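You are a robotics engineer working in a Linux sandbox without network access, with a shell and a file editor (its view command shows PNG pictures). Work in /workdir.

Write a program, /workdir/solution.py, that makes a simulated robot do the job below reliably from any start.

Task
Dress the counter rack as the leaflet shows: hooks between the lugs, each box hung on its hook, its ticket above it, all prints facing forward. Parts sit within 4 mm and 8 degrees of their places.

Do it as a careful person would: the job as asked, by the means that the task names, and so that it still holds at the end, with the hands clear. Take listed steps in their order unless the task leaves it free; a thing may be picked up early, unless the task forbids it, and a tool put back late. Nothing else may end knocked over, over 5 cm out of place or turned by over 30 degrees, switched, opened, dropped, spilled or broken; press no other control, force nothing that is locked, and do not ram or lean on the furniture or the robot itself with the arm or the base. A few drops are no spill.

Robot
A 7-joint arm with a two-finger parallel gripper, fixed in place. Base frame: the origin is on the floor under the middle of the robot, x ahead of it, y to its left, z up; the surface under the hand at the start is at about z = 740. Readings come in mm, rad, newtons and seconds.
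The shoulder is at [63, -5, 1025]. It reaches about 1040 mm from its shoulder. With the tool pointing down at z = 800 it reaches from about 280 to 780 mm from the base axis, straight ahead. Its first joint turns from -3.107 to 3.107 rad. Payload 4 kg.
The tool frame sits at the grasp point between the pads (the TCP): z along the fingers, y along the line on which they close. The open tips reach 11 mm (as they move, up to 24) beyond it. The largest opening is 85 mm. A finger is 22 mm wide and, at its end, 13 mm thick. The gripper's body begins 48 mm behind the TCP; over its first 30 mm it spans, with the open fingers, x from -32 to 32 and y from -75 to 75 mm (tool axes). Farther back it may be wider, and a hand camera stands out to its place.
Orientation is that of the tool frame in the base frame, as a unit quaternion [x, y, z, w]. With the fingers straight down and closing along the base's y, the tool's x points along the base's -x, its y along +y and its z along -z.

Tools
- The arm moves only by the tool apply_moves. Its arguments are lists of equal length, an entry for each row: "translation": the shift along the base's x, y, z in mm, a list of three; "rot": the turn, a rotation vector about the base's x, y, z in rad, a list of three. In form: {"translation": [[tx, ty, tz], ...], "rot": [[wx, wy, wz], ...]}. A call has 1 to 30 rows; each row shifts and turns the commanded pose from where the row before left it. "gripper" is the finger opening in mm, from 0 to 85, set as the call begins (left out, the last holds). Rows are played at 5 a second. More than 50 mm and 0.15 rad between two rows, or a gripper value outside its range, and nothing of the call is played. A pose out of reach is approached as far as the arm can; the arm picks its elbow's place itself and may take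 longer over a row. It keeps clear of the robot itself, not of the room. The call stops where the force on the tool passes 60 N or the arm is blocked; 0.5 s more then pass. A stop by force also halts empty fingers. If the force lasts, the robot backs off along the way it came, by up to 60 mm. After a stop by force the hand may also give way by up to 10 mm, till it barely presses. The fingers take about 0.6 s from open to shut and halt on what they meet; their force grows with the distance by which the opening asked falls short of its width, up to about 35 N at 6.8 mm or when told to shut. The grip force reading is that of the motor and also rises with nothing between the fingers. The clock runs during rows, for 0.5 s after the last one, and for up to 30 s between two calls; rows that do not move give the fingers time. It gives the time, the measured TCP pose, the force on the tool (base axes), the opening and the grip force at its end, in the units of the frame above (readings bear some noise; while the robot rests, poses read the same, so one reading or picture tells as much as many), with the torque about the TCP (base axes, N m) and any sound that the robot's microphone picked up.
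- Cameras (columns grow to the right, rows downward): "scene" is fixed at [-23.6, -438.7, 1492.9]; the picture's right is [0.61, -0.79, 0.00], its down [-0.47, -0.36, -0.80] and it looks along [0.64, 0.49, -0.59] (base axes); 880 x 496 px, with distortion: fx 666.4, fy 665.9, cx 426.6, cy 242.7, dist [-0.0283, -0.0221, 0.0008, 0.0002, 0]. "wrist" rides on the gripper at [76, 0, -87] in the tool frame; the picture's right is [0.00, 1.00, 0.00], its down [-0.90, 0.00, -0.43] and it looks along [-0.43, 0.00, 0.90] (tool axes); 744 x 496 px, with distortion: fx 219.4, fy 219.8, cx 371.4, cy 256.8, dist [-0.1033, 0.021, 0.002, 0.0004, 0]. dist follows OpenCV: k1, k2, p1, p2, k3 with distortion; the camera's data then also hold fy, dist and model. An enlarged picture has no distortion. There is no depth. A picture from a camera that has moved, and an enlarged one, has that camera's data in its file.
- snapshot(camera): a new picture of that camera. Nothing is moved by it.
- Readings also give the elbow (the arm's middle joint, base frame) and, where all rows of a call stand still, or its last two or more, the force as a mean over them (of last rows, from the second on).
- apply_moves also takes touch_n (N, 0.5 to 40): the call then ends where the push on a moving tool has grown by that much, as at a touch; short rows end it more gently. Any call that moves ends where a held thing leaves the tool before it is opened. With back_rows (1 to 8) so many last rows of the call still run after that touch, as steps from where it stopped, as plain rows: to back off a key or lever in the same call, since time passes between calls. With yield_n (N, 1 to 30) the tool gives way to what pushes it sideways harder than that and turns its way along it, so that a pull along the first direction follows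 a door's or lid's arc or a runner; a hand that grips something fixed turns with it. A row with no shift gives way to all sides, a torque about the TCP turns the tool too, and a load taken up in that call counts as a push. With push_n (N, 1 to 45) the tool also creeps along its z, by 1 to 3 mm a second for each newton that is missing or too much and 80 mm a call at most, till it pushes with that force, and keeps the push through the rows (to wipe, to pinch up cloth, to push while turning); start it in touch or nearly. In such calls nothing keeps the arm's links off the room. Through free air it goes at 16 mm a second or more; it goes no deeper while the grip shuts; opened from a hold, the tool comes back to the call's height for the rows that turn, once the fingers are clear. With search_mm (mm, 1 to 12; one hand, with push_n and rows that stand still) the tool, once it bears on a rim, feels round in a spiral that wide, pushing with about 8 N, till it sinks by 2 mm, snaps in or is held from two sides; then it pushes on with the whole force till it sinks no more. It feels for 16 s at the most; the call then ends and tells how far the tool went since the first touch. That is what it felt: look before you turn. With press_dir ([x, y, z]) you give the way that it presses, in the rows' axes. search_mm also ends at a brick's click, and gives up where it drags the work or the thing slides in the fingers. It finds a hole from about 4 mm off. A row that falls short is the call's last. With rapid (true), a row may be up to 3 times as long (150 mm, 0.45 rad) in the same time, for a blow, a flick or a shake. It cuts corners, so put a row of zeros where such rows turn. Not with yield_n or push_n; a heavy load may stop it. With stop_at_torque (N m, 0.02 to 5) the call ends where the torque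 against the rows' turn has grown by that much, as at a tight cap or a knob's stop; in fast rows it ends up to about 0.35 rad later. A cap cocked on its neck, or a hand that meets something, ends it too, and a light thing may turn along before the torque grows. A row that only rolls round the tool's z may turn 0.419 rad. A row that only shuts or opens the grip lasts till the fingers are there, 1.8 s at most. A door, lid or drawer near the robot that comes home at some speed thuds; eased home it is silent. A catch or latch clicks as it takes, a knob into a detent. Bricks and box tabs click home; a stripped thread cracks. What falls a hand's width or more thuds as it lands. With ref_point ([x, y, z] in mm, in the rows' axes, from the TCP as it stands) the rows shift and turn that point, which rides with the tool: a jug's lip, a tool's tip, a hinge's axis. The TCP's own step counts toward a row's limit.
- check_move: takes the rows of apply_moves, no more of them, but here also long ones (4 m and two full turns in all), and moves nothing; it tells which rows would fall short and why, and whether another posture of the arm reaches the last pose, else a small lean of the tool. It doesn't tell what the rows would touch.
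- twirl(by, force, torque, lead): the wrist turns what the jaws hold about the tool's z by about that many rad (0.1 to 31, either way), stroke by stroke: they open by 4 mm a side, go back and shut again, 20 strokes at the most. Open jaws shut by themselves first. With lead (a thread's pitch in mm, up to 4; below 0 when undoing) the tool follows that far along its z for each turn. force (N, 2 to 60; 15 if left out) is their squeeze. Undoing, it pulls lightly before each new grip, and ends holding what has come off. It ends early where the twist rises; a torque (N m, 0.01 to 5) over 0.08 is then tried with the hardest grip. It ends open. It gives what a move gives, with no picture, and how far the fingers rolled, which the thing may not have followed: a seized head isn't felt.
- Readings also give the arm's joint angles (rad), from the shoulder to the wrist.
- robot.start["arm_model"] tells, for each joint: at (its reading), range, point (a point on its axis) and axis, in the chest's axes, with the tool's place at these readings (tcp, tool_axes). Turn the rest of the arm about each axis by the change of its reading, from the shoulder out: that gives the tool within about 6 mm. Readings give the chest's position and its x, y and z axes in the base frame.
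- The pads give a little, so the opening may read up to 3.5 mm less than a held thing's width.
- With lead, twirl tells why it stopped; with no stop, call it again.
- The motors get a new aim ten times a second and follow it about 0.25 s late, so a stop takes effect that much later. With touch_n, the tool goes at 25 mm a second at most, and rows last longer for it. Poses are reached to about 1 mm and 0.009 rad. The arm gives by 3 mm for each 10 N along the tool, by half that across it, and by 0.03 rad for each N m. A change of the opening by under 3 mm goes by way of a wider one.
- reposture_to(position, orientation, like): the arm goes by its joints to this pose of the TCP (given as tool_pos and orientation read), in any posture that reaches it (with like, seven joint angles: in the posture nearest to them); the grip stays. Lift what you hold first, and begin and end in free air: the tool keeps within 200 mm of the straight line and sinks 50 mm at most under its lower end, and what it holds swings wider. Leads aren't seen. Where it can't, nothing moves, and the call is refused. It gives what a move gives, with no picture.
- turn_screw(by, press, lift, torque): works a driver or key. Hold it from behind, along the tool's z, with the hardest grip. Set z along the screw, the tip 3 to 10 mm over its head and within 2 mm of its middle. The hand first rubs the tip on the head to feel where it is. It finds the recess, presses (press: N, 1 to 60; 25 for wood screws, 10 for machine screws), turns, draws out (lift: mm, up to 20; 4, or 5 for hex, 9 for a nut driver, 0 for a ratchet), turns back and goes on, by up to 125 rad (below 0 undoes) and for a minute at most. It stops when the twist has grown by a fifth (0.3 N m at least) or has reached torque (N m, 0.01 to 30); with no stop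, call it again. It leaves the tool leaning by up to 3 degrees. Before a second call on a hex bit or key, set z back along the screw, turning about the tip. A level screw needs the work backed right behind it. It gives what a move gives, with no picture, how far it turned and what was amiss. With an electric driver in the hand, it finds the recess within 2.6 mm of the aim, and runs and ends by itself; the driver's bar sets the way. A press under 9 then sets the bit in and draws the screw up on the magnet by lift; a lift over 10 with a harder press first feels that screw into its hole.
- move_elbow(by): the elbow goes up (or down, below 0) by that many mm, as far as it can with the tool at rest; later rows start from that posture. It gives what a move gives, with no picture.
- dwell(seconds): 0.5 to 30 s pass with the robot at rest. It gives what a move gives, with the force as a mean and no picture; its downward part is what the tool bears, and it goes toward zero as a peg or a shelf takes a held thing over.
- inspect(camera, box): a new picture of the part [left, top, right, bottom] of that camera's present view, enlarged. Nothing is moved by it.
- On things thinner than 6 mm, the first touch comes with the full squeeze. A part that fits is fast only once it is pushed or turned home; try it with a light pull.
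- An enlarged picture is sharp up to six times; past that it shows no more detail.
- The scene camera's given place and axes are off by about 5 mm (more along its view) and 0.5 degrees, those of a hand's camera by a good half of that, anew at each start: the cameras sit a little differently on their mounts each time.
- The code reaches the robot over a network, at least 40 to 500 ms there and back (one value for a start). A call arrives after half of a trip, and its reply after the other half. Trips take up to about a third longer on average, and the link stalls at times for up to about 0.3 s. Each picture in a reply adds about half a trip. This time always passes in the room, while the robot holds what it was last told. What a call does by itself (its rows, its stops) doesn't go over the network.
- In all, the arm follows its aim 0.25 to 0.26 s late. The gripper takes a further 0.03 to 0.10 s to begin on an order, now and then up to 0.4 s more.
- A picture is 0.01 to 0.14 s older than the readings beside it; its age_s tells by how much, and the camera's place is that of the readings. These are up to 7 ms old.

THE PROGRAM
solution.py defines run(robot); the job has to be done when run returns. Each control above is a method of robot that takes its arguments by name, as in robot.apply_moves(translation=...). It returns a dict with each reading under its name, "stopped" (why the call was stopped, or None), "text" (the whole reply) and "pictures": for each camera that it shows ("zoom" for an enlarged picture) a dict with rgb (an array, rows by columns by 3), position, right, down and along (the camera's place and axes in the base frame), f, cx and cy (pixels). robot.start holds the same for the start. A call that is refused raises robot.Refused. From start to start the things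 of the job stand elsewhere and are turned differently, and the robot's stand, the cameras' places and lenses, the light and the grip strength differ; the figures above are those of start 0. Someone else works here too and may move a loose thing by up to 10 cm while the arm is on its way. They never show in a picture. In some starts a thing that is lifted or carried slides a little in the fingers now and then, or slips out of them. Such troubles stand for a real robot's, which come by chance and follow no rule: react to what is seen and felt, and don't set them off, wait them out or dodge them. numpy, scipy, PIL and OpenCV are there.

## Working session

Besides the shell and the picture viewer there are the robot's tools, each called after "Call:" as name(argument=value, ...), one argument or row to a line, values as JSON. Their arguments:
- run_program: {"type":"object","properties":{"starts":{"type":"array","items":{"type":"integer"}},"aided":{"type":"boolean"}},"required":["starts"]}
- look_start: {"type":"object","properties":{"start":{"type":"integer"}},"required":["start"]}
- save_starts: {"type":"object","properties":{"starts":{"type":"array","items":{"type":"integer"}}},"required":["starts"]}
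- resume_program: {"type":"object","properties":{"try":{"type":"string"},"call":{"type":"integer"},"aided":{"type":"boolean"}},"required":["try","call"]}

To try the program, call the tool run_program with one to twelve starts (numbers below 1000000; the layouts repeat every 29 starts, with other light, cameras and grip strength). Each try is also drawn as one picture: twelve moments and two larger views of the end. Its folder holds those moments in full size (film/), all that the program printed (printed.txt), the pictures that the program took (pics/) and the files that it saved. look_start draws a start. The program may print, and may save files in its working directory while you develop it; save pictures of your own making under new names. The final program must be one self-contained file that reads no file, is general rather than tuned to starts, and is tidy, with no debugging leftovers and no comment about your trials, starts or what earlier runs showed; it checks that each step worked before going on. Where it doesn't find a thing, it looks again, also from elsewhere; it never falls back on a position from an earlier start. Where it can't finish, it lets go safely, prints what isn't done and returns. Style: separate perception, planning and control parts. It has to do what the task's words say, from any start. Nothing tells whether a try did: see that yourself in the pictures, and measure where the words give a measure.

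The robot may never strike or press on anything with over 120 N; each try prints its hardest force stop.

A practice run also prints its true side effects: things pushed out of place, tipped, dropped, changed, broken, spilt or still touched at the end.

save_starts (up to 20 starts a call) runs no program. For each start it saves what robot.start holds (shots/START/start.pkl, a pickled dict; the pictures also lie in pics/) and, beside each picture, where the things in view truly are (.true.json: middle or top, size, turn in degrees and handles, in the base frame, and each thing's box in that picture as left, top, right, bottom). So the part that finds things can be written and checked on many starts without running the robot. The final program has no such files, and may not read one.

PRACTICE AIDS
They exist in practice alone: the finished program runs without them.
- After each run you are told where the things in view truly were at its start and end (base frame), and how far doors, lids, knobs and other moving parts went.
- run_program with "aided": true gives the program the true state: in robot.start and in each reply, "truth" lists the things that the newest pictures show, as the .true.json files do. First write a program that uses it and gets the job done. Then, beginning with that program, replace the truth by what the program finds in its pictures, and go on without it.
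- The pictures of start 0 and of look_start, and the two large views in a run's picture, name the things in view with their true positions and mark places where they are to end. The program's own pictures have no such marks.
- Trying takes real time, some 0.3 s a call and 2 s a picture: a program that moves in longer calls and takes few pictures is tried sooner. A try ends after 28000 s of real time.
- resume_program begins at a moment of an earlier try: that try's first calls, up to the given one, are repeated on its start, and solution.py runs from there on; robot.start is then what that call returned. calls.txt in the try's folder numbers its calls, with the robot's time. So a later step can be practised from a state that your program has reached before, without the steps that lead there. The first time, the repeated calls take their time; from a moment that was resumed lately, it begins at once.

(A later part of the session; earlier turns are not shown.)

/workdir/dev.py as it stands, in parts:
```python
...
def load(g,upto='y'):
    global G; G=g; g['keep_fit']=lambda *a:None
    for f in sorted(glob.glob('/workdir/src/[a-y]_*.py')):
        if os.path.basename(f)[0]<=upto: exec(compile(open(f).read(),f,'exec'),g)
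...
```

```bash
cd /workdir; cat src/b_shapes.py src/e_scene.py
```

```text
# ======================================================================================
# The things.  In each one's frame x points to the right, y to the back and z up.
# ======================================================================================

TABLE_Z = 740.0
ORDER = ("red", "green", "blue")            # the leaflet's order, from left to right
MOST_OFF, MOST_TURNED = {"hook": 4.0, "box": 3.2, "ticket": 3.2}, np.radians(8)
PAD_SINKS = 0.35
PAINTS = ORDER + ("yellow", "wood", "white", "dark", "corner")

# Rack: origin on the table, under the middle of the bar.
BASE_TOP, BAR_TOP, LUG_TOP, PITCH = 8.2, 185.5, 191.0, 90.0
LABEL = (-100.15, 100.15, -83.1, -52.8)
FREE_TABLE = (-440, 365, -290, 270)         # the part of the table around the rack: x from, to, y from, to
# Hook: origin in the middle of the head's underside, where it rests on a bar.
HEAD_WIDTH, HEAD_DEPTH, HEAD_TOP, PLATE, HOOK_HANGS = 26.0, 14.8, 17.0, 34.0, 56.0
PRONG_Z, PRONG_BEND, PRONG_TIP, PRONG_RADIUS = -27.0, -59.0, np.array([0.0, -68.0, -22.6]), 2.0
HOOK_DIP = 0.048                            # a box tips its hook forward by this much
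# Box: origin in the middle of its top face, under the tab.
BOX_SIZES = {"red": (54.0, 18.0, 88.0), "green": (50.0, 22.0, 80.0), "blue": (52.0, 22.0, 62.0)}
TAB_TOP, HOLE_MIDDLE, HANGS_BELOW, HANGS_AHEAD = 26.0, 11.5, 17.0, 36.5
TAB_LEVEL = BAR_TOP + PRONG_Z - HANGS_BELOW + TAB_TOP - 2       # the height of a hanging box's top edge
# Ticket: origin in the middle of the card's lower edge, above the tongue.
CARD_WIDTH, CARD_DEPTH, CARD_TOP, TONGUE_WIDTH, TONGUE, TICKET_STANDS = 54.0, 2.6, 36.0, 16.0, 14.0, 19.0

# A flat polygon on a thing.  It may have a paint (rectangles only) and its rim may show as edges.
Face = namedtuple("Face", "normal corners paint rimmed", defaults=(None, True))


def level(x0, x1, y0, y1, z, *look):
    return Face(UP, [(x0, y0, z), (x1, y0, z), (x1, y1, z), (x0, y1, z)], *look)


def upright(normal, x0, x1, y, z0, z1, *look):
    return Face(normal, [(x0, y, z0), (x1, y, z0), (x1, y, z1), (x0, y, z1)], *look)


def faces_of(block, paint=None, **others):
    """A block's six faces, in one paint but for the sides that are named."""
    faces, names = [], ("left", "right", "front", "back", "bottom", "top")
    for name, (axis, sign) in zip(names, itertools.product(range(3), (-1, 1))):
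        corners = block.corners()[Block.SIGNS[:, axis] == sign][[0, 1, 3, 2]]
        faces.append(Face(sign * block.frame[:3, axis], corners, others.get(name, paint)))
    return faces


class Shape:
    """What a thing looks like (points on its edges and on its paint) and what it fills (blocks)."""

    def __init__(self, faces, blocks, rods=(), spacing=1.5):
        self.blocks, self.middle = blocks, blocks[0].frame[:3, 3]
        lines, dabs = {}, []
        for face in faces:
            corners = np.array(face.corners, float)
            for a, b in zip(corners, np.roll(corners, -1, axis=0)) if face.rimmed else ():
                lines.setdefault((*sorted([tuple(a.round(2)), tuple(b.round(2))]), 0), []).append(face.normal)
            if face.paint:
                sides = corners[[1, 3]] - corners[0]
                lengths = np.linalg.norm(sides, axis=1)
                counts = np.clip(np.rint(lengths / (5 * spacing)), 1, 8).astype(int)
                for point in corners[0] + grid(*[(np.arange(n) + 0.5) / n for n in counts]) @ sides:
                    dabs.append([*point, *face.normal, PAINTS.index(face.paint), lengths.prod() / counts.prod()])
        lines.update({(tuple(a), tuple(b), side * radius): [np.zeros(3)] for a, b, radius in rods for side in (-1, 1)})
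        marks = []
        for (a, b, radius), normals in lines.items():
            way, length = unit(np.subtract(b, a)), np.linalg.norm(np.subtract(b, a))
            margin = min(1.0, length / 4)
            for along in np.linspace(margin, length - margin, int(np.clip(length / spacing, 2, 24))):
                marks.append([*(a + along * way), *way, *normals[0], *normals[-1], radius])
        self.marks, self.dabs = np.array(marks), np.array(dabs).reshape(-1, 8)

    def pinched(self, tool, width):
        """The shape as it shows between the pads of a tool at this pose: they sink in a little."""
        points = apply(inverse(tool), self.marks[:, :3])
        under = (np.abs(points[:, 0]) < 11) & (points[:, 2] < tip_reach(width))
        points[under, 1] = np.clip(points[under, 1], PAD_SINKS - width / 2, width / 2 - PAD_SINKS)
        shape = copy.copy(self)
        shape.marks = np.hstack([apply(tool, points), self.marks[:, 3:]])
        return shape

    def _unhidden(self, eye, points):
        return ~np.any([block.hides(eye, points) for block in self.blocks], axis=0)

    def edges_seen(self, eye, stride=1):
        """Points on the edges that show from the eye (in the shape's frame), and the edges' directions."""
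        points, ways, first, second, radius = np.split(self.marks[::stride], (3, 6, 9, 12), axis=1)
        toward = unit(eye - points)
        across = np.cross(ways, toward)
        facing = np.maximum((first * toward).sum(axis=1), (second * toward).sum(axis=1))
        seen = ((facing > 0.06) | (radius[:, 0] != 0)) & (np.linalg.norm(across, axis=1) > 0.25)
        points = points + radius * unit(across)
        seen &= self._unhidden(eye, points + np.abs(radius) * toward * 2)
        return points[seen], ways[seen]

    def paint_seen(self, eye):
        """Points on the paint that shows from the eye, their paints and the areas that they show."""
        points, normals, paints, areas = np.split(self.dabs, (3, 6, 7), axis=1)
        facing = (normals * unit(eye - points)).sum(axis=1)
        seen = (facing > 0.15) & self._unhidden(eye, points)
        return points[seen], paints[seen, 0].astype(int), (areas[:, 0] * facing)[seen]


def rack_shape():
    base = Block((-154.5, -89.7, 0), (154.5, 44.7, BASE_TOP))
    bar = Block((-135, -3, BAR_TOP - 20), (135, 3, BAR_TOP))
    posts = [Block((x - 7.7, -7.7, BASE_TOP), (x + 7.7, 7.7, LUG_TOP - 0.3)) for x in (-143, 143)]
    lugs = [Block((x + 15 * s, -3, BAR_TOP), (x + 20 * s, 3, LUG_TOP)) for x in (-PITCH, 0, PITCH) for s in (-1, 1)]
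    plate = [level(-154.5, 154.5, -89.7, 44.7, BASE_TOP), level(*LABEL, BASE_TOP, "yellow"),
             level(-100, 100, -48, -18, BASE_TOP, "dark", False)]
    plate += [level(106 * s, 150 * s, -85, -50, BASE_TOP, "dark", False) for s in (-1, 1)]
    frame = faces_of(bar)[2:] + [face for post in posts for face in faces_of(post)]
    frame += [level(x + 16 * s, x + 20 * s, -3, 3, LUG_TOP) for x in (-PITCH, 0, PITCH) for s in (-1, 1)]
    return Shape(plate + frame, [base, bar] + posts + lugs)


def hook_shape():
    w, d = HEAD_WIDTH / 2, HEAD_DEPTH / 2
    head = Block((-w, -d, 0), (w, d, HEAD_TOP))
    plates = [Block((-w, -d, -PLATE), (w, 4 - d, 0)), Block((-w, d - 4, -18), (w, d, 0))]
    faces = faces_of(head, "white", top=None, bottom=None) + [level(-9.55, 9.55, -2.2, 2.2, HEAD_TOP)]
    faces += [level(-w, w, 3 * s, d * s, HEAD_TOP, "white", False) for s in (-1, 1)]
    faces += [face for plate in plates for face in faces_of(plate, "white")[:5]]
    bend = (0, PRONG_BEND, PRONG_Z)
    prong = Block((-1.4, PRONG_TIP[1] - 2, PRONG_Z - 1.4), (1.4, -d, PRONG_Z + 1.4))
    rods = [((0, -d - 2, PRONG_Z), bend), (bend, PRONG_TIP), (PRONG_TIP + LEFT, PRONG_TIP + RIGHT)]
    return Shape(faces, [head] + plates + [prong], [(*ends, PRONG_RADIUS) for ends in rods])


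def box_shape(colour):
    width, depth, height = BOX_SIZES[colour]
    w, d, t = width / 2, depth / 2, 1.2
    body = Block((-w, -d, -height), (w, d, 0))
    rim = [(-18, 0), (18, 0), (18, 15), (14, TAB_TOP), (-14, TAB_TOP), (-18, 15)]
    hole = [(-7.5, 6), (7.5, 6), (7.5, 15), (0, 19.3), (-7.5, 15)]
    faces = faces_of(body, colour, front=None, back="white") + [level(-14, 14, -t, t, TAB_TOP)]
    faces.append(upright(FRONT, -w, w, -d, -0.4 * height, 0, colour, False))
    for normal in (FRONT, BACK):
        faces += [Face(normal, [(x, t * normal[1], z) for x, z in line]) for line in (rim, hole)]
        faces += [upright(normal, 9 * s, 17 * s, t * normal[1], 0, 20, "white", False) for s in (-1, 1)]
    tab = [Block((-18, -t, 0), (18, t, 6)), Block((-14, -t, 19.3), (14, t, TAB_TOP))]
    tab += [Block((7.5 * s, -t, 6), (17 * s, t, 19)) for s in (-1, 1)]
    return Shape(faces, [body] + tab, spacing=2.0)


def ticket_shape(colour):
    w, d = CARD_WIDTH / 2, CARD_DEPTH / 2
    card = Block((-w, -d, 0), (w, d, CARD_TOP))
    tongue = Block((-TONGUE_WIDTH / 2, -d, -TONGUE), (TONGUE_WIDTH / 2, d, 0))
    faces = faces_of(card, colour, front=None) + faces_of(tongue, colour)[:5]
    faces += [upright(FRONT, -w, w, -d, 22, CARD_TOP, colour), upright(FRONT, -21, 21, -d, 3, 19, "yellow", False)]
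    return Shape(faces, [card, tongue], spacing=1.5)


def holder_shape(*blocks):
    return Shape([face for block in blocks for face in faces_of(block, "wood")], list(blocks), spacing=4.0)


def resting(shape, down=DOWN, lift=0.0):
    """The shape's pose with this direction of it pointing down and its middle over the origin."""
    turn = Rotation.align_vectors([DOWN], [down])[0].as_matrix()
    middle = turn @ shape.middle
    return pose((-middle[0], -middle[1], lift - (corners_of(shape.blocks) @ turn[2]).min()), turn)


class Thing:
    """Something on the table.  Its paint gives it away; `laid_out` is its rest at the start, `fallen` are the
    rests in which it may lie, and `halfway` those in which it may be set down to be gripped anew."""

    def __init__(self, kind, shape, paint, name=None, lift=0.0, fallen=(), halfway=()):
        self.kind, self.shape, self.paint, self.name = kind, shape, paint, name or kind
        self.laid_out = [resting(shape, lift=lift)]
        self.fallen, self.halfway = ([resting(shape, down) for down in downs] for downs in (fallen, halfway))
        self.place = self.last_seen = self.seat = None
        self.done, self.tries = False, 0

    def blocks(self):
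        return [] if self.place is None else placed(self.shape.blocks, self.place)

    def middle(self):
        return apply(self.place, self.shape.middle)

    def topples(self, place):
        """Whether it falls on its back when it is let go at this place on the table."""
        return {"hook": place[2, 2], "box": 0.0, "ticket": abs(place[2, 2])}[self.kind] > 0.9

    def lose(self):
        self.place, self.last_seen, self.done = None, self.last_seen if self.place is None else self.place, False


def a_hook(name):
    steady = (BACK, (1, -0.1, 0), (-1, -0.1, 0), (0, -0.1, -1), UP)
    fallen = steady + ((0, 0.82, -0.57), (0, -0.52, 0.85))
    return Thing("hook", HOOK, "corner", name, HOOK_HANGS - PLATE, fallen, steady)


def a_box(colour):
    steady = (BACK, FRONT, LEFT, RIGHT, DOWN)
    return Thing("box", box_shape(colour), colour, f"{colour} box", 0.0, steady, steady)


def a_ticket(colour):
    flat, leaning_back = (BACK, FRONT), ((0, 0.4, -1), (0, 0.4, 1))
    return Thing("ticket", ticket_shape(colour), colour, f"{colour} ticket", TICKET_STANDS - TONGUE,
                 flat, flat + leaning_back)


def holders():
    rail = holder_shape(Block((-80, -50.3, 0), (80, 24.7, 10)), Block((-80, -3, 10), (80, 3, HOOK_HANGS)))
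    slab = holder_shape(Block((-35, -55, 0), (35, 55, 18)))
    return [Thing("holder", rail, "wood", "hook holder"), Thing("holder", slab, "wood", "ticket holder")]


RACK, HOOK = rack_shape(), hook_shape()


def tip_reach(gap):
    """How far the finger tips reach beyond the TCP at this opening."""
    return 24.0 - 13.0 * (max(gap - 7, 0) / 78.0) ** 2.2


def finger_blocks(gap, link):
    """In the tool frame: the two finger tips, the two fingers, and their links, which are of this size."""
    g, tip = gap / 2, tip_reach(gap)
    parts = [(11, 0, 13, tip - 14, tip), (11, 0, 19, tip - 39, tip - 14), link]
    return [Block((-x, s * max(g + y0, 0), z0), (x, s * (g + y1), z1)) for x, y0, y1, z0, z1 in parts for s in (-1, 1)]


def hand_outline(gap):
    """The parts of the hand that stand in its camera's view."""
    return finger_blocks(gap + 0.6, (19.5, 1, 33, -75, tip_reach(gap) - 43)) + [Block((-26, -40, -90), (26, 40, -60))]


@functools.lru_cache(maxsize=None)
def hand_blocks(gap):
    """The room that the hand takes: fingers and links, the body, the camera, and what lies behind."""
    wide = max(gap / 2 + 33, 64)
    return finger_blocks(gap, (19.5, -3, 33, -48, tip_reach(gap) - 39)) + [
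        Block((-32, -wide, -90), (32, wide, -48)), Block((40, -23, -125), (100, 23, -76)),
        Block((-46, -46, -360), (46, 46, -90)), Block((40, -48, -185), (85, 48, -125)),
        Block((-60, -16, -145), (-38, 16, -90))]


# ======================================================================================
# What is known of the table, and where the parts belong
# ======================================================================================

class Scene:
    """`rack` is the rack's place; `table` is where it first stood, and the rest of the room is known from there."""

    def __init__(self):
        self.rack = self.table = None
        self.hooks = [a_hook(f"{side} hook") for side in ("left", "middle", "right")]
        self.boxes, self.tickets = [a_box(colour) for colour in ORDER], [a_ticket(colour) for colour in ORDER]
        self.holders = holders()
        self.parts = self.hooks + self.boxes + self.tickets
        self.things = self.boxes + self.holders + self.tickets + self.hooks
        for index, part in enumerate(self.parts):
            part.seat = index % 3

    def move_rack(self, place):
        """Note a new place of the rack; what is on it goes with it."""
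        for part in self.parts:
            if part.done:
                part.place = place @ inverse(self.rack) @ part.place
        self.rack = place

    def blocks(self, *but):
        """The blocks of the rack and of all known things but these."""
        rack = [] if self.rack is None else placed(RACK.blocks, self.rack)
        return rack + [block for thing in self.things if thing not in but for block in thing.blocks()]

    def taken(self, *but):
        """The blocks of the known parts but these."""
        return [block for part in self.parts if part not in but for block in part.blocks()]

    def obstacles(self, *but, table=True):
        """Those blocks, and the table with what else stands on and around it: the leaflet, the things at
        its left end, the next table and the wall."""
        if self.rack is None:
            return [Block((-2000, -2000, 0), (2000, 2000, TABLE_Z + 270))]
        left, right, front, back = FREE_TABLE
        room = [Block((-1500, front - 100, -200), (1500, back + 100, 0)),
                Block((-1200, 0, 0), (-125, 200, 285), pose((0, 58, 0), (-0.3, 0, 0))),
                Block((-1200, front, 0), (left - 10, back, 150)), Block((right + 20, front, 0), (1200, back, 40)),
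                Block((-1500, back, 0), (1500, back + 100, 1200))]
        return self.blocks(*but) + placed(room if table else room[1:], self.rack if self.table is None else self.table)

    def seat(self, index):
        return self.rack @ pose(((index - 1) * PITCH, 0, BAR_TOP))

    def goal(self, part):
        """Where the leaflet has this part."""
        below = PRONG_Z - HANGS_BELOW - HOOK_DIP * HANGS_AHEAD
        offset = {"hook": (0, 0, 0), "box": (0, -HANGS_AHEAD, below), "ticket": (0, 0, HEAD_TOP)}[part.kind]
        return self.seat(part.seat) @ pose(offset)

    def lost_at_rack(self, part):
        """Whether a part was last seen so near its place that it may have fallen into it, or onto its box."""
        return part in self.parts and part.last_seen is not None and apart(part.last_seen, self.goal(part))[0] < 150

    def bare(self, hook):
        """Whether neither a box nor a ticket is on this hook, be it well or badly."""
        return all(part.place is None or apart(part.place, self.goal(part))[0] > 40
                   for part in (self.boxes[hook.seat], self.tickets[hook.seat]))

    def dipped(self, hook):
        """Where a hook on the bar is once its box has tipped it forward."""
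        along = (inverse(self.goal(hook)) @ hook.place)[0, 3]
        return self.goal(hook) @ pose((along, -0.7, 0.15), HOOK_DIP * RIGHT)

    def way_in(self, part):
        """The places through which a part passes onto the rack."""
        if part.kind == "hook":
            return [self.goal(part) @ pose(height * UP) for height in (PLATE + 10, PLATE / 2, 0)]
        hook = self.hooks[part.seat].place if self.hooks[part.seat].done else self.seat(part.seat)
        if part.kind == "ticket":
            return [hook @ pose((0, 0, HEAD_TOP + height)) for height in (TONGUE + 10, 0)]
        slips_back = 2.5
        prong = [PRONG_TIP + 15 * FRONT, PRONG_TIP, (0, PRONG_BEND + 2, PRONG_Z), (0, -HANGS_AHEAD - slips_back, PRONG_Z)]
        places = [pose(apply(hook, point) + HOLE_MIDDLE * DOWN, self.rack[:3, :3]) for point in prong]
        return places + [shifted(places[-1], (HANGS_BELOW - HOLE_MIDDLE) * DOWN)]

    def way_out(self, part):
        """The places through which a part came to where it is; it leaves through them backwards."""
        if part.kind == "box" and self.hooks[part.seat].done and apart(part.place, self.goal(part))[0] < 35:
            way = [pose(place[:3, 3], part.place[:3, :3]) for place in self.way_in(part)[:3]]
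            return way + [shifted(part.place, 5 * UP), part.place]
        hung = part.kind != "box" and part.place[2, 2] > 0.9
        lift = 15 if not hung else PLATE + 10 if part.kind == "hook" else TONGUE + 10
        return [shifted(part.place, lift * UP), part.place]

    def misfit(self, part):
        """How far a part is from its place, as a share of what is allowed.  A ticket's place goes with its hook."""
        corners, goal = corners_of(part.shape.blocks), self.goal(part)
        middle, turned = (corners.min(axis=0) + corners.max(axis=0)) / 2, apart(part.place, goal)[1]
        if part.kind == "ticket" and self.hooks[part.seat].done:
            goal = self.way_in(part)[-1]
        off = np.linalg.norm(apply(part.place, middle) - apply(goal, middle))
        return max(off / MOST_OFF[part.kind], turned / MOST_TURNED)
```

```bash
cd /workdir; cat src/m_control.py src/n_lookout.py
```

```text
# ======================================================================================
# Control: moving the arm and taking pictures
# ======================================================================================

SHUT = 1.5                  # fingers that are no wider apart hold nothing


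class Arm:
    """The robot's calls in terms of poses.  While `width` is set, a thing that wide is in the fingers,
    and `load` lists its blocks in the tool frame."""

    def __init__(self, robot):
        self.robot, self.width, self.load = robot, None, []
        self.kinematics = Kinematics(robot.start)
        self._read(robot.start)
        self.lens = View(robot.start["pictures"]["wrist"])
        self.mounts = [inverse(self.tool) @ self.lens.given]
        self.correction, self.grey = np.eye(4), None

    def _read(self, reply):
        self.tool = pose(reply["tool_pos"], Rotation.from_quat(reply["orientation"]).as_matrix())
        self.joints, self.gap, self.stopped = np.array(reply["joint angles"]), reply["finger_gap"], reply["stopped"]
        self.reply = reply  # DEV
        if self.width and self.gap < max(self.width - 5, SHUT):
            self.width, self.load = None, []
            note("LOST", self, self.tool, "")  # DEV
            raise Trouble("a part slipped from the fingers")

    def _call(self, control, **arguments):
        try:
            self._read(getattr(self.robot, control)(**arguments))
        except self.robot.Refused as refusal:
            raise Refusal(f"{control} was refused: {refusal}") from refusal

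    def _rows(self, shifts, turns, **options):
        self._call("apply_moves", translation=np.array(shifts).tolist(), rot=np.array(turns).tolist(), **options)

    def move(self, *goals, speed=150.0, **options):
        """Go through these poses on straight lines; true if the way was not cut short."""
        shifts, turns = [], []
        for start, goal in zip((self.tool,) + goals, goals):
            shift, turn = goal[:3, 3] - start[:3, 3], turn_between(start, goal)
            rows = 1 + int(max(np.linalg.norm(shift) * 5 / speed, np.linalg.norm(turn) / 0.13))
            shifts += [shift / rows] * rows
            turns += [turn / rows] * rows
        for i in range(0, len(shifts), 30):
            self._rows(shifts[i:i + 30], turns[i:i + 30], **options)
            note("move", self, goals[-1], options)  # DEV
            if self.stopped:
                return False
        return not goals or apart(self.tool, goals[-1])[0] < 8

    def go(self, *goals, speed=150.0):
        """Go through these poses, and make up what an earlier push has left between aim and hand."""
        if not self.move(*goals, speed=speed) and (self.stopped or not self.move(goals[-1], speed=speed)):
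            raise Trouble(f"a move was cut short: {self.stopped}")

    def feel(self, *goals, speed=20.0, force=4.0):
        """Go through these poses gently; true if nothing was touched on the way."""
        return self.move(*goals, speed=speed, touch_n=force)

    def settle(self, goal, within=0.5):
        """Take out what is left of the distance to a goal in free air."""
        for _ in range(4):
            distance, angle = apart(self.tool, goal)
            if distance < within and angle < 0.006:
                break
            self.go(goal, speed=60.0)

    def grip(self, gap, **options):
        self.width, self.load = None, []
        self._rows(np.zeros((4, 3)), np.zeros((4, 3)), gripper=float(min(gap, 85.0)), **options)
        note("grip", self, self.tool, gap)  # DEV

    def swing(self, joints):
        """Go by the joints to this posture, in legs short enough to keep to the planned arc.
        Where a leg is refused, the tool follows the arc in straight pieces."""
        legs = int(np.ceil(np.max(np.abs(joints - self.joints) / (0.7, 0.5, 0.7, 0.7, 1.0, 1.0, 1.5)) - 0.01))
        for posture in np.linspace(self.joints, joints, legs + 1)[1:]:
            *arc, tool = self.kinematics.tools(np.linspace(self.joints, posture, 6)[1:])
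            try:
                self._call("reposture_to", position=tool[:3, 3].tolist(), like=posture.tolist(),
                           orientation=Rotation.from_matrix(tool[:3, :3]).as_quat().tolist())
            except Refusal:
                log("  REFUSED", self.joints, posture)  # DEV
                self.go(*arc, tool)
            note("swing", self, tool, f"{self.joints} off {np.abs(self.joints - posture).max():.2f}")  # DEV
            if self.stopped or apart(self.tool, tool)[0] > 15:
                raise Trouble(f"a swing was cut short: {self.stopped}")

    @property
    def mount(self):
        """The hand camera's reported pose in the tool frame, averaged over the pictures so far."""
        mounts = np.array(self.mounts)
        return pose(mounts[:, :3, 3].mean(axis=0), Rotation.from_matrix(mounts[:, :3, :3]).mean().as_matrix())

    def picture(self, points=None, margin=10.0):
        """A picture from the hand camera at rest: all of its view, or enlarged around these points."""
        self._call("dwell", seconds=0.5)
        if points is None:
            picture = self.robot.snapshot(camera="wrist")["pictures"]["wrist"]
        else:
            local, size = apply(inverse(self.tool @ self.mount @ self.correction), points), self.lens.size
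            pixels, extra = self.lens.pixels(local), margin * self.lens.focal[0] / max(np.median(local[:, 2]), 50.0)
            half = size * np.clip(np.max((np.ptp(pixels, axis=0) / 2 + extra) / size), 1 / 12, 1 / 2)
            middle = np.clip((pixels.min(axis=0) + pixels.max(axis=0)) / 2, half, size - half)
            box = [int(round(edge)) for edge in (*(middle - half), *(middle + half))]
            reply = self.robot.inspect(camera="wrist", box=box)
            picture = reply["pictures"]["zoom"]
            self.seen = reply.get("truth")  # DEV
        view = View(picture, self.correction, self.grey)
        self.mounts.append(inverse(self.tool) @ view.given)
        view.tool = view.given @ inverse(self.mount)
        view.hand = placed(hand_outline(self.gap), view.tool)
        keep_picture(view, picture, self)  # DEV
        return view


class Pilot:
    """Takes the hand, with what it holds, from place to place."""

    def __init__(self, arm, scene):
        self.arm, self.scene, self.planner = arm, scene, Planner(arm.kinematics, scene)

    def _set_out(self, arrivals):
        """Bring the hand to where a free swing begins, and give the route from there.  The arm picks its elbow's
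        place itself, so the swing is checked anew from there.  Where no way is free the hand feels its way up."""
        arm = self.arm
        for _ in range(5):
            load = hand_blocks(round(arm.gap)) + arm.load
            route = self.planner.route(arm.tool, arm.joints, arrivals, load, self.scene.obstacles())
            if route is None:
                if arm.tool[2, 3] > TABLE_Z + 3 * CRUISE:
                    break
                arm.feel(shifted(arm.tool, 80 * UP), speed=25.0)
            elif route.way_out:
                arm.go(*route.way_out)
            else:
                return route
        raise Trouble("no free route")

    def travel(self, goals, proceed=lambda: True, gap=None):
        """Go to the first of these poses, in a posture from which the others can be followed.  Before it
        leaves free air the hand sets its fingers to the gap, if any, and asks whether to proceed; true if it did."""
        arm = self.arm
        load = hand_blocks(round(arm.gap if gap is None else gap)) + arm.load
        route = self._set_out(self.planner.arrivals(goals, load, self.scene.obstacles()))
        for joints in route.postures:
            arm.swing(joints)
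        if gap is not None:
            arm.grip(gap)
        if not proceed():
            return False
        arm.go(*route.way_in, speed=100.0)
        return True

    def face(self, points, heading, slant, distance, subject=None):
        """Bring the hand camera to see these points from about this way and distance."""
        camera = self.arm.mount @ self.arm.correction
        self.travel([self.planner.viewpoint(points, camera, self.arm.load, heading, slant, distance, subject)])

    def look_here(self, points, margin=10.0):
        view = self.arm.picture(points, margin)
        view.hand += placed(self.arm.load, view.tool)
        return view

    def look(self, points, headings, slant, distance, subject=None, margin=10.0):
        """Pictures of these points, from as many of these headings as can be reached."""
        views = []
        for heading in headings:
            try:
                self.face(points, heading, slant, distance, subject)
            except Trouble as trouble:
                print(f"A view is left out: {trouble}")
                continue
            views.append(self.look_here(points, margin))
        return views


# ======================================================================================
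# Control: looking for things, and looking whether they are where they should be
# ======================================================================================

LIKELY = 0.42               # the least score of a search that is worth a closer look


class Lookout:
    def __init__(self, pilot):
        self.pilot, self.arm, self.scene = pilot, pilot.arm, pilot.scene

    @property
    def ahead(self):
        """The heading from the rack's front toward its back."""
        return bearing(self.scene.rack[:3, 1])

    def stand_back(self):
        self.pilot.face(apply(self.scene.rack, [(0, -110, 0)]), self.ahead, 0.3, 460.0)

    def _overviews(self):
        """Pictures of the whole table, from both cameras and with the arm in various places."""
        for heading in (None, 0.0, 0.8, -0.8, 1.5, -1.5):
            if heading is not None:
                spot = pose(TABLE_Z * UP, heading * UP) @ pose(560 * RIGHT)
                yield from self.pilot.look(apply(spot, grid((-450, 450), (-450, 450), [0])), [heading], 0.3, 520.0)
            yield View(self.arm.robot.snapshot(camera="scene")["pictures"]["scene"])

    def find_rack(self):
        """Find the rack, and with it the hand camera's true place.  What hangs on the rack goes with it."""
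        scene, before, rack = self.scene, self.scene.rack, Thing("rack", RACK, "yellow")
        label_rest = [pose(-np.mean(LABEL[2:]) * BACK)]
        table = ground(pose(TABLE_Z * UP), (-1000, 1000, -1000, 1000), 10.0, [])
        for overview in self._overviews():
            fits = search(rack, label_rest, [overview], table, step=10.0)
            log("RACK", [round(float(f.score), 2) for f in fits])  # DEV
            if not fits or fits[0].score < LIKELY:
                continue
            scene.move_rack(pose([*fits[0].place[:2, 3], TABLE_Z], bearing(fits[0].place[:3, 0]) * UP))
            points = apply(scene.rack, [(x, y, z) for x in (-135, 135) for y, z in ((-90, 0), (0, LUG_TOP))])
            views = self.pilot.look(points, self.ahead + np.array([-1.4, 0, 1.4]), 0.1, 290.0, margin=20.0)
            if len(views) > 1:
                place, correction, support = calibrate(views, scene.rack, scene.taken())
                log("CALIB", place.tolist(), correction[:3, 3], turn_between(np.eye(4), correction) * 1000, support)  # DEV
                if support > (0.8 if before is None else 0.65):
                    scene.move_rack(place)
                    if before is None:
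                        scene.table, self.arm.correction = place, correction
                    return
            scene.move_rack(before)
        raise Trouble("the rack was not found")

    def rack_stands(self, views=None):
        """Whether the rack is still where it was, as seen in these views or from where the hand is.
        If it is, its place is sharpened."""
        scene = self.scene
        views = views or [self.pilot.look_here(corners_of(placed(RACK.blocks, scene.rack)))]
        fit = refine(RACK, views, about(scene.rack, RACK, 2.0, 0.2, 0.001, 0.01), scene.taken())
        log(f"  RACK again {fit.score:.2f} {fit.support:.2f}", rel(scene.rack, fit.place), rack_error(views, fit.place))  # DEV
        if not fit.sure or apart(fit.place, scene.rack)[0] > 2.5:
            return False
        x, y, _ = (inverse(scene.rack) @ fit.place)[:3, 3]
        scene.rack = scene.rack @ nudge(0.3 * np.array([x, y, 0, 0, 0, turn_between(scene.rack, fit.place)[2]]))
        return True

    def _tiles(self, y, slant):
        table = self.scene.table
        tiles = [apply(table, grid((x - 190, x + 190), (y - 195, y + 195), [0])) for x in (-300, -150, 0, 150, 280)]
        nearer_first = 1 if apply(inverse(table), self.arm.tool[:3, 3])[0] < 0 else -1
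        views = [view for tile in tiles[::nearer_first]
                 for view in self.pilot.look(tile, [bearing(table[:3, 1])], slant, 430.0)]
        if len(views) < 3:
            raise Trouble("the table cannot be looked over")
        self.arm.grey = np.median([plain_grey(view.rgb) for view in views], axis=0)
        for view in views:
            view.grey = self.arm.grey
        return views

    def _ticket_views(self):
        """A picture along the ticket holder, in which the tickets show their faces."""
        holder = self.scene.holders[1]
        if holder.place is None or all(ticket.done for ticket in self.scene.tickets):
            return []
        along = holder.place[:3, 1] * np.sign(holder.place[:3, 1] @ self.scene.table[:3, 1])
        return self.pilot.look(corners_of(holder.blocks()), [bearing(along)], 0.5, 340.0, holder, 45.0)

    def fit(self, thing, views, place, slide=2.0, sink=0.4, lean=0.02, turn=0.03, blockers=()):
        """The thing's fit near a place, in those of the views that show it."""
        views, others = showing(views, apply(place, thing.shape.middle), -30) or views, self.scene.blocks(thing)
        guess = about(place, thing.shape, slide, sink, lean, turn)
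        fit = refine(thing.shape, views, guess, others + list(blockers), (2.5, 1.0) if slide > 1 else (1.0,))
        if thing.kind != "hook":
            fit = fit._replace(place=levelled(fit.place, thing.shape, others))
        show(thing, views, fit, place)  # DEV
        return fit

    def survey(self):
        """Look over the table: check what is known and seek what is not."""
        scene = self.scene
        if self.arm.gap < 80:
            self.stand_back()
            self.arm.grip(85)
        views = self._tiles(-95, 0.3)
        if not self.rack_stands(views):
            self.find_rack()
        self._recheck(scene.boxes + scene.holders + scene.hooks, views)
        self._seek_all(scene.boxes + scene.holders, views)
        views += self._ticket_views()
        self._recheck(scene.tickets, views)
        self._seek_all(scene.tickets + scene.hooks, views)
        for elsewhere in ((90, 0.3), (-60, 0.75)):
            if any(part.place is None and part.tries < MOST_TRIES for part in scene.parts):
                self._seek_all(scene.things, self._tiles(*elsewhere))

    def _recheck(self, things, views):
        for thing in things:
            if thing.place is not None and not thing.done and showing(views, thing.middle()):
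                fit = self.fit(thing, views, thing.place)
                thing.place = fit.place
                if not fit.sure:
                    thing.lose()

    def _searches(self, thing):
        """Where to seek a thing, likeliest first: rests, and a frame with an area in it."""
        scene = self.scene
        holder = {"hook": scene.holders[0], "ticket": scene.holders[1]}.get(thing.kind)
        if holder is not None and holder.place is not None:
            area = (-80, 80, -5, 5) if thing.kind == "hook" else (-5, 5, -50, 50)
            yield thing.laid_out, pose(holder.place[:3, 3], bearing(holder.place[:3, 0]) * UP), area
        elif thing.last_seen is None or thing.kind in ("box", "holder"):
            yield thing.laid_out, scene.table, FREE_TABLE
        if thing.kind == "hook" and thing.last_seen is not None:
            yield [resting(HOOK, lift=-PLATE)], scene.seat(1), (-135, 135, 0, 0)
        if thing.kind == "ticket" and scene.lost_at_rack(thing):
            yield thing.fallen, scene.rack @ pose((0, -HANGS_AHEAD, TAB_LEVEL)), (-120, 120, -25, 25)
        if thing.fallen and thing.last_seen is not None:
            x, y, _ = apply(inverse(scene.table) @ thing.last_seen, thing.shape.middle)
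            yield thing.fallen, scene.table, (x - 160, x + 160, y - 160, y + 160)
        if thing.fallen:
            yield thing.fallen, scene.table, np.add(FREE_TABLE, (-60, 150, 0, 0))

    def _seek_all(self, things, views):
        for thing in things:
            if thing.place is None and self.scene.lost_at_rack(thing):
                self.judge(thing, self.front_views([thing]), self.scene.goal(thing))
            if thing.place is None and thing.tries < MOST_TRIES:
                thing.place = self._seek(thing, views)

    def _seek(self, thing, views):
        scene, best = self.scene, Fit(None, 0.0, 0.0)
        for rests, frame, area in self._searches(thing):
            loose = rests is not thing.laid_out
            fits = self._search(thing, rests, views, frame, area, 5.0)
            log("SEEK", thing.name, loose, [(round(float(f.score), 2), where(scene, f.place)) for f in fits])  # DEV
            for rough in (fit for fit in fits[:3] if fit.score > LIKELY):
                fit = None if loose else self._right_way_round(thing, self.fit(thing, views, rough.place), views)
                if fit is None or fit.worth < 1.4:
                    fit = self._look_closely(thing, rough.place, rests if loose else [], frame[2, 3])
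                if fit.worth > 1.35:
                    return fit.place
                if fit.worth > max(best.worth, 1.25 if loose else 0.0):
                    best = fit
        return best.place if best.sure else None

    def _search(self, thing, rests, views, frame, area, step):
        others, on_table = self.scene.blocks(thing), frame[2, 3] < TABLE_Z + CRUISE
        points = ground(frame, area, step, others if rests is thing.fallen else [])
        return search(thing, rests, views, points, others, self.scene.taken(thing) if on_table else [], step)

    def _leaning_fit(self, thing, views, place):
        """The fit of a thing that may lean on something, followed for as long as it gets better."""
        best = Fit(place, 0.0, 0.0)
        for lean in (0.05, 0.12, 0.12, 0.06):
            fit = self.fit(thing, views, best.place, 1.5, 1.5, lean, 0.05)
            if fit.worth < best.worth + 0.01 and lean > 0.1:
                break
            best = max(best, fit, key=lambda fit: fit.worth)
        if thing.kind == "ticket":
            turned_over = self.fit(thing, views, best.place @ pose(turn=np.pi * UP), 1.0, 1.0, 0.03, 0.03)
            best = max(best, turned_over, key=lambda fit: fit.worth + fit.score)
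        return best

    def _right_way_round(self, thing, fit, views):
        """For a box, the fit with its print on the side where the views show it; None if they do not tell."""
        vote = print_ahead(thing, fit.place, views, self.scene.blocks(thing)) if thing.kind == "box" else 1.0
        if abs(vote) < 0.6:
            return None
        return fit if vote > 0 else self.fit(thing, views, fit.place @ pose(turn=np.pi * UP))

    def _look_closely(self, thing, place, rests, floor):
        """A thing's fit near a place, from two close views, and from more if a box's print does not show.
        The thing may also lie there in any of these rests, on a floor of this height."""
        middle, broad = apply(place, thing.shape.middle), place[:3, 1]
        heading = bearing(middle - self.arm.kinematics.shoulder)
        if thing.kind == "box" and abs(broad[2]) < 0.6:
            heading += wrap(2 * (bearing(broad) - heading)) / 2
        points = apply(place, corners_of(thing.shape.blocks))
        views = self.pilot.look(points, [heading - 0.5, heading + 0.5], 0.55, 320.0, thing, 25.0)
        if rests and views:
            fits = self._search(thing, rests, views, pose([*middle[:2], floor]), (-24, 24, -24, 24), 4.0)
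            fits = [self._leaning_fit(thing, views, start) for start in [place] + [fit.place for fit in fits[:3]]]
        else:
            fits = [self.fit(thing, views, place)] if views else []
        fit = max(fits, key=lambda fit: fit.worth + fit.score, default=Fit(place, 0.0, 0.0))
        for turned in (0, np.pi):
            if fit.sure and self._right_way_round(thing, fit, views) is None:
                views += self.pilot.look(points, [bearing(fit.place[:3, 1]) + turned], 0.8, 290.0, thing, 25.0)
        return self._right_way_round(thing, fit, views) or fit

    def confirm(self, part):
        """Check from where the hand is that a part has not moved, and sharpen its place.
        A view in which the part is hidden tells nothing."""
        view, others = self.pilot.look_here(corners_of(part.blocks()), 14.0), self.scene.blocks(part)
        edges = apply(part.place, part.shape.edges_seen(apply(inverse(part.place), view.eye))[0])
        if view.sees(edges, others).mean() < 0.25:
            return
        fit = self.fit(part, [view], part.place)
        if not fit.sure or apart(fit.place, part.place)[0] > 6:
            part.lose()
            raise Trouble(f"the {part.name} is not as it was seen before")
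        part.place = fit.place
        if part.kind == "box" and print_ahead(part, fit.place, [view], others) < -0.35:
            part.place = fit.place @ pose(turn=np.pi * UP)
            raise Trouble(f"the {part.name} has its print on the other side")

    def front_views(self, parts):
        points = np.vstack([apply(self.scene.goal(part), corners_of(part.shape.blocks)) for part in parts])
        return self.pilot.look(points, [self.ahead - 0.5, self.ahead + 0.5], 0.8, 290.0, margin=15.0)

    def judge(self, part, views, place):
        """Find a part near a place on the rack and note whether it sits as it should."""
        if not views:
            return
        fit = self.fit(part, views, place, 2.5, 1.5, 0.06, 0.04)
        if fit.worth < 1.4 and part.kind == "box":
            fit = max(fit, self.fit(part, views, place, 12.0, 4.0, 0.08, 0.15), key=lambda fit: fit.worth)
        if fit.worth < 1.8 and part.kind == "ticket":
            tipped = self.scene.goal(part) @ pose(2.5 * FRONT, 0.12 * RIGHT)
            fit = max(fit, self.fit(part, views, tipped, 1.5, 1.0, 0.04, 0.03), key=lambda fit: fit.worth + fit.score)
        if not fit.sure:
            log("  JUDGE", part.name, "not there")  # DEV
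            return part.lose()
        part.place = (self._right_way_round(part, fit, views) or fit).place
        part.done = self.scene.misfit(part) < (1.0 if part.done else 0.95)
        log("  JUDGE", part.name, f"{fit.score:.2f} misfit {self.scene.misfit(part):.2f}", rel(self.scene.goal(part), part.place))  # DEV

    def check(self, part, place):
        """Judge a part that was let go on the rack: from where the hand is and, in doubt, from the front."""
        self.judge(part, [self.pilot.look_here(apply(place, corners_of(part.shape.blocks)), 14.0)], place)
        if not part.done and (part.place is None or part.kind != "ticket"):
            self.judge(part, self.front_views([part]), place)

    def check_rack(self):
        """Judge all that is on the rack, from the front.  A hook is hidden by its box and vouched for by it."""
        self.stand_back()
        if not self.rack_stands():
            self.find_rack()
        for seat in range(3):
            parts = [part for part in self.scene.parts if part.seat == seat and part.done]
            views = self.front_views(parts) if parts else []
            for part in parts[::-1]:
                if part.kind != "hook" or not self.scene.boxes[seat].done:
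                    self.judge(part, views, part.place)
```

```bash
cd /workdir; cat src/z_dev.py; ls runs | tail -8; ls runs/031*66* | head -30; grep -n "" runs/031*66*/log.txt | sed -n '/blue ticket/,$p' | grep -n "PART" | cut -c1-200
```

```text
import pickle, time, traceback
np.set_printoptions(suppress=True, precision=2, linewidth=200)
LOG = open("log.txt", "w")
COUNT = [0]
JOB = [None]
T0 = time.time()
NAMES = {"hook": "display hook", "ticket": "hook ticket", "red box": "crayon box", "green box": "chalk box", "blue box": "paper clip box"}
def log(*a):
    print(*a, file=LOG, flush=True)
def watch(job): JOB[0] = job
def note(kind, arm, goal, extra):
    r = arm.reply; S = JOB[0].scene
    at = arm.tool[:3, 3] if S.rack is None else apply(inverse(S.rack), arm.tool[:3, 3])
    skip = ('t','tool_pos','orientation','contact_force','mean force','wrist_torque','finger_gap','grasp_force','joint angles','elbow','chest position','chest axes',"joints allow a turn about the tool's z of")
    log(f"      {kind} t={r['t']} at {at.round(1)} miss {(arm.tool[:3,3]-goal[:3,3]).round(1)} {np.linalg.norm(turn_between(arm.tool,goal)):.3f} F {np.array(r['contact_force'])} gap {arm.gap} {extra or '' if isinstance(extra,dict) else extra} {arm.stopped or ''}",
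        *[l for l in r['text'].split('\n') if l.split(':')[0] not in skip and l != arm.stopped and not l.startswith('stopped')])
def keep_picture(view, picture, arm):
    COUNT[0] += 1
    view.n = COUNT[0]; view.truth = getattr(arm, 'seen', None)
    S = JOB[0].scene
    p = dict(picture); p['rgb'] = cv2.imencode('.jpg', picture['rgb'], [cv2.IMWRITE_JPEG_QUALITY, 97, cv2.IMWRITE_JPEG_SAMPLING_FACTOR, cv2.IMWRITE_JPEG_SAMPLING_FACTOR_444])[1]
    with open("views.pkl", "ab") as f:
        pickle.dump(dict(n=COUNT[0], pic=p, correction=arm.correction, grey=arm.grey, tool=view.tool, gap=arm.gap, truth=view.truth, rack=S.rack,
                         places={t.name: t.place for t in S.things}, hand=JOB[0].handler.hand), f)
    log(f"      picture {COUNT[0]} f={picture['f']:.0f} real {time.time()-T0:.0f}")
def keep_fit(shape, views, guess, blockers, leeways):
    with open("refits.pkl", "ab") as f:
        pickle.dump(dict(marks=shape.marks if shape is not RACK else None, pics=[getattr(v, 'n', 0) for v in views], guess=(guess.place, guess.frame, guess.sigma), blockers=[(b.frame, b.half) for b in blockers], leeways=leeways), f)
def rel(a, b):
    d = inverse(a) @ b
    return f"{d[:3,3].round(1)} {np.degrees(turn_between(np.eye(4), d)).round(1)}"
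def where(S, place):
    p = inverse(S.rack) @ place
    return f"{p[:3,3].round(0)} yaw {np.degrees(bearing(p[:3,0])):.0f} down {-p[2,:3].round(2)}"
def centre_of(thing, place):
    c = corners_of(thing.shape.blocks)
    return apply(place, (0, -31.8, -8.5) if thing.kind == 'hook' else (c.min(0) + c.max(0)) / 2)
def show(thing, views, fit, place, tag="fit"):
    c = centre_of(thing, fit.place); err = ''
    T = [t for v in views for t in (v.truth or []) if t['name'] == NAMES.get(thing.name, NAMES.get(thing.kind, thing.name))]
    if T:
        t = min(T, key=lambda t: np.linalg.norm(t['centre'] - c))
        err = f"TRUE err {(JOB[0].scene.rack[:3,:3].T @ (c - t['centre'])).round(1)} tilt {np.degrees(np.arccos(np.clip(fit.place[2,2],-1,1))):.0f}/{t['tilt']}"
    log(f"    {tag} {thing.name} pics {[v.n for v in views]} score {fit.score:.2f} sup {fit.support:.2f} moved {rel(place, fit.place)} {err}")
    with open("fits.pkl", "ab") as f:
        pickle.dump(dict(tag=tag, name=thing.name, pics=[v.n for v in views], place=fit.place, guess=place, score=fit.score), f)
def rack_error(views, place):
    T = [t for v in views for t in (v.truth or []) if 'rack' in t['name']]
    if not T: return ''
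    S = JOB[0].scene; R = S.rack[:3, :3].T
    return f"TRUE err fit {(R @ (apply(place, (0, -22.5, 95)) - T[0]['centre'])).round(1)} kept {(R @ (apply(S.rack, (0, -22.5, 95)) - T[0]['centre'])).round(1)}"
def describe(transfer):
    if isinstance(transfer, Drag):
        R = JOB[0].scene.rack[:3, :3].T
        return f"DRAG by {(R @ transfer.shift).round()} z {R @ transfer.tool[:3, 2]} x {R @ transfer.tool[:3, 0]}"
    if abs(transfer.tool[2, 1]) > .5: return f"z {transfer.tool[:3, 2].round(1)} tip {apply(transfer.tool,(0,0,24)).round(1)} REST {where(JOB[0].scene, transfer.rest[-1])}"
    tool = transfer.tool; x = abs(tool[0, 1]) > .5; z = tool[:3, 2]
    lean = np.degrees(np.arctan2(z[1] if x else z[0], -z[2])); side = np.sign((np.cross(tool[:3, 0], z))[0 if x else 1]) * (-1 if x else 1)
    return f"{'xy'[1-int(x)]}{lean:+.0f}{'+' if side>0 else '-'} tip {apply(tool,(0,0,tip_reach(transfer.width))).round(1)} " + (f"REST {where(JOB[0].scene, transfer.rest[-1])}" if transfer.rest else '')
def report(job):
    log("END", job.pilot.arm.reply['t'], f"real {time.time()-T0:.0f}", [(p.name, p.tries) for p in job.scene.parts if p.tries != 1 or not p.done])
    if job.scene.rack is not None:
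        with open("end.pkl", "wb") as f: pickle.dump(dict(rack=job.scene.rack, places={t.name: t.place for t in job.scene.things}), f)
030_start3
030_start37
030_start42
030_start6
031_start47
031_start48
031_start49
031_start66
calls.txt
end.pkl
film
film.png
fits.pkl
log.txt
pics
printed.txt
refits.pkl
solution.py
views.pkl
9:69:PART right hook [-270. -112.   56.] yaw 24 down [ 0.   -0.02 -1.  ] y+11+ tip [  2.7   0.  -13.7] 
93:153:PART right hook [-41.  12.  20.] yaw 38 down [-1.    0.   -0.01] z [-0.9  0.4  0. ] tip [ -6.2 -49.8 -27. ] REST [ 294. -206.    7.] yaw -45 down [-0.  1. -0.]
178:238:PART right hook [-32.  -6.  20.] yaw 23 down [-1.    0.   -0.01] z [-0.9  0.4  0. ] tip [ -4.3 -30.5 -27. ] REST [ 274. -206.    7.] yaw -45 down [-0.  1. -0.]
209:269:PART right hook [ 275. -208.    6.] yaw -45 down [-0.01  1.   -0.01] x+90+ tip [ 0.   4.  17.5] 
283:343:PART left hook [-319. -133.   56.] yaw 23 down [ 0.01 -0.03 -1.  ] y+0+ tip [  0.   0. -14.] 
319:379:PART middle hook [-221.  -89.   56.] yaw 24 down [-0.   -0.02 -1.  ] y+0+ tip [  0.   0. -14.] 
355:415:PART green box [ -47. -179.   80.] yaw -49 down [ 0.  0. -1.] x+23+ tip [  0.    3.8 -31.2] 
391:451:PART red box [ 169. -201.   88.] yaw 54 down [-0. -0. -1.] x+23+ tip [  0.    3.8 -31.2] 
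459:519:PART red box [ 190. -248.    9.] yaw 42 down [ 0. -1. -0.] x-45- tip [  0.   0. -22.] REST [ 240. -200.   88.] yaw -135 down [-0. -0. -1.]
528:588:PART red box [114. -73.  18.] yaw -166 down [ 0.01 -0.99 -0.1 ] x-101+ tip [ -0.   -2.  -21.6] REST [-231. -231.    9.] yaw -45 down [-0. -1. -0.]
557:617:PART red box [-232. -230.    9.] yaw -45 down [-0. -1. -0.] x-45- tip [  0.   0. -22.] REST [ 240. -200.   88.] yaw -135 down [-0. -0. -1.]
637:697:PART red box [ 258. -223.    9.] yaw -135 down [-0.  1. -0.] x+45+ tip [  0.   0. -22.] 
674:734:PART blue box [  58. -169.   62.] yaw -12 down [-0. -0. -1.] x+11+ tip [  0.    2.  -31.8] 
712:772:PART blue ticket [214.   3.  18.] yaw -18 down [-0.   -0.05 -1.  ] y+0+ tip [ 8.  -0.3 12. ] 
837:897:PART blue ticket [ 253. -198.   20.] yaw 90 down [ 0.01  0.01 -1.  ] x-11- tip [ 0.   7.6 27.7] REST [  86. -200.   13.] yaw 90 down [-0.    0.37 -0.93]
876:936:PART blue ticket [ 252. -199.   20.] yaw -90 down [ 0.    0.01 -1.  ] x+11+ tip [-0.  -7.4 26.7] 
977:1037:PART blue ticket [ 110. -168.    1.] yaw 137 down [ 0.01  0.99 -0.15] x+79+ tip [ 0.   2.5 19.5] REST [ 194. -237.   19.] yaw -45 down [-0.  1.  0.]
1043:1103:PART blue ticket [ 195. -235.   19.] yaw -46 down [-0.  1.  0.] x+68+ tip [ 0.   5.6 11.2] 
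1086:1146:PART red ticket [  83. -197.    1.] yaw 136 down [ 0.  1. -0.] x+90+ tip [ 0.  1. 20.] REST [ 195. -159.   19.] yaw -135 down [-0.  1. -0.]
1161:1221:PART red ticket [ 196. -158.   19.] yaw -135 down [-0.  1.  0.] x+68+ tip [ 0.   5.6 11.2] 
1203:1263:PART green ticket [ 291. -197.   18.] yaw -90 down [ 0.   -0.01 -1.  ] x+23+ tip [0.  4.2 9.8] 
```

```bash
cd /workdir; sed -n 772,800p runs/031_start66/log.txt | cut -c1-220; grep -n "PART.*ticket" runs/030_start37/log.txt | cut -c1-170
```

```text
PART blue ticket [214.   3.  18.] yaw -18 down [-0.   -0.05 -1.  ] y+0+ tip [ 8.  -0.3 12. ] 
      move t=1785.3 at [ 91.  -53.  301.2] miss [-0.7  1.1  0.2] 0.000 F [ 0.3 -0.7 -1.1] gap 68.3  
      swing t=1788.7 at [153.9 -25.4 246. ] miss [-0.4 -0.5 -0.3] 0.004 F [0.4 0.3 0.1] gap 68.3 [-1.09  0.77  0.04  0.91 -0.06  1.31 -0.59] off 0.02 
      swing t=1792.0 at [218.2 -12.2 183. ] miss [-0.4  0.1 -0. ] 0.003 F [-0.3 -0.6  0.6] gap 68.3 [-1.18  0.94  0.04  0.76 -0.04  1.31 -1.46] off 0.04 
      grip t=1793.8 at [218.3 -12.3 182.9] miss [0. 0. 0.] 0.000 F [-0.3 -1.   0.2] gap 18.8 18.6 
      move t=1795.0 at [217.5 -11.1 122.6] miss [ 0.8 -0.2 -0.4] 0.003 F [ 1.   0.  -0.2] gap 18.8  
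      picture 121 f=1069 real 3129
    fit blue ticket pics [121] score 0.86 sup 1.00 moved [-1.2 -0.3  0.2] [-0.3 -0.2 -0.3] 
      move t=1798.7 at [218.9  -9.5 103. ] miss [-1.5 -0.7 -0.5] 0.006 F [0.6 0.  0.8] gap 18.8  
      move t=1801.3 at [218.3  -2.3  54. ] miss [1.4 0.  0.2] 0.006 F [-0.7 -0.9  0.7] gap 18.8 {'touch_n': 4.0} 
      picture 122 f=705 real 3138
    fit blue ticket pics [122] score 0.79 sup 0.99 moved [0.2 0.1 0.2] [ 0.  -0.2  0.1] 
      move t=1804.5 at [219.   -3.3  54.1] miss [ 0.3  0.3 -0. ] 0.002 F [ 0.2 -0.3  0. ] gap 18.8 {'touch_n': 4.0} 
      grip t=1806.3 at [218.8  -3.4  54. ] miss [0. 0. 0.] 0.000 F [0.  0.9 1.3] gap 2.7 0 
      grip t=1807.8 at [218.7  -3.4  54.1] miss [0. 0. 0.] 0.000 F [ 0.  -0.3 -0.4] gap 2.7 0 
      move t=1809.0 at [220.3  -4.2  77.6] miss [-1.7 -0.6 -0.5] 0.003 F [-0.3  0.8 -1.2] gap 2.7  
      picture 123 f=772 real 3151
    held blue ticket pics [123] score 0.75 sup 0.85 moved [ 0.3 -0.4  0.4] [-0.4  0.1  0.5] 
      move t=1814.1 at [216.6 -10.2 292.3] miss [ 0.3  2.  -0.1] 0.003 F [-0.7 -0.5 -1.6] gap 2.7  
      swing t=1816.3 at [153.9 -10.8 266.6] miss [ 0.3 -0.2 -0.5] 0.003 F [ 0.8 -0.2 -0.2] gap 2.7 [-1.    1.01  0.56  0.38 -0.47  1.78 -1.31] off 0.03 
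      swing t=1818.4 at [ 97.1  -2.4 276. ] miss [ 0.   0.4 -0.2] 0.003 F [ 0.8  0.  -2. ] gap 2.7 [-0.82  1.02  1.04  0.44 -0.89  1.84 -1.14] off 0.05 
      picture 124 f=374 real 3169
  RACK again 0.60 0.86 [0.1 0.2 0. ] [ 0.  -0.   0.1] 
      move t=1822.4 at [ 97.3  -2.6 261.6] miss [-0.2  0.3  0.4] 0.006 F [ 0.4  0.5 -0.7] gap 2.7  
      picture 125 f=738 real 3178
    held blue ticket pics [125] score 0.71 sup 0.93 moved [-0.3  0.3 -0.4] [ 0.6  0.7 -0.6] 
    fit right hook pics [125] score -0.05 sup 0.37 moved [-0.4  0.6 -0. ] [-0.5  0.1  0.4] 
      move t=1826.1 at [ 98.   -3.9 257.1] miss [ 0.  -0.3  0.4] 0.003 F [-0.2 -0.3  0.7] gap 2.7  
      move t=1826.9 at [ 97.7  -3.9 257.1] miss [ 0.2 -0.1  0.4] 0.001 F [0.1 0.1 0.6] gap 2.7  
357:PART blue ticket [214.   1.  19.] yaw -18 down [ 0.   -0.04 -1.  ] y+0+ tip [ 8.  0. 12.] 
397:PART green ticket [236.  70.  19.] yaw -18 down [ 0.01 -0.05 -1.  ] x+11+ tip [0.  2.1 9.2] 
428:PART green ticket [235.  69.  19.] yaw -17 down [ 0.01 -0.01 -1.  ] x+11+ tip [0.  2.1 9.2] 
490:PART red ticket [225.  34.  18.] yaw -18 down [-0.   -0.08 -1.  ] y+0+ tip [ 0.  0. 12.] 
```

```bash
cd /workdir; cat runs/031_start66/printed.txt | head -40; python3 - <<'E'
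import json,glob
for f in sorted(glob.glob('shots/8/**/*.true.json',recursive=True))[:1]:
    for t in json.load(open(f)) if isinstance(json.load(open(f)),list) else json.load(open(f)).get('things',[]):
        if 'ticket' in t['name']: print(t)
E
```

```text
Looking again: a part slipped from the fingers
Looking again: the right hook sits oddly in the fingers
Looking again: a part slipped from the fingers
Looking again: a part slipped from the fingers
Looking again: the red box is not as it was seen before
Looking again: the blue ticket does not go into its place
Looking again: the blue ticket is not as it was seen before
Looking again: the blue ticket sits oddly in the fingers
The rack is dressed.
{'name': 'hook ticket', 'centre': [352.0, -678.0, 770.0], 'size': [54.0, 3.0, 50.0], 'yaw': -153.0, 'tilt': 3, 'foot_top_z': [745.0, 795.0], 'box': [628, 333, 660, 375]}
{'name': 'hook ticket', 'centre': [368.0, -708.0, 770.0], 'size': [54.0, 3.0, 50.0], 'yaw': -153.0, 'tilt': 3, 'foot_top_z': [745.0, 795.0], 'box': [647, 325, 676, 367]}
{'name': 'hook ticket', 'centre': [335.0, -644.0, 770.0], 'size': [54.0, 3.0, 50.0], 'yaw': -153.0, 'tilt': 3, 'foot_top_z': [745.0, 795.0], 'box': [608, 342, 636, 385]}
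```

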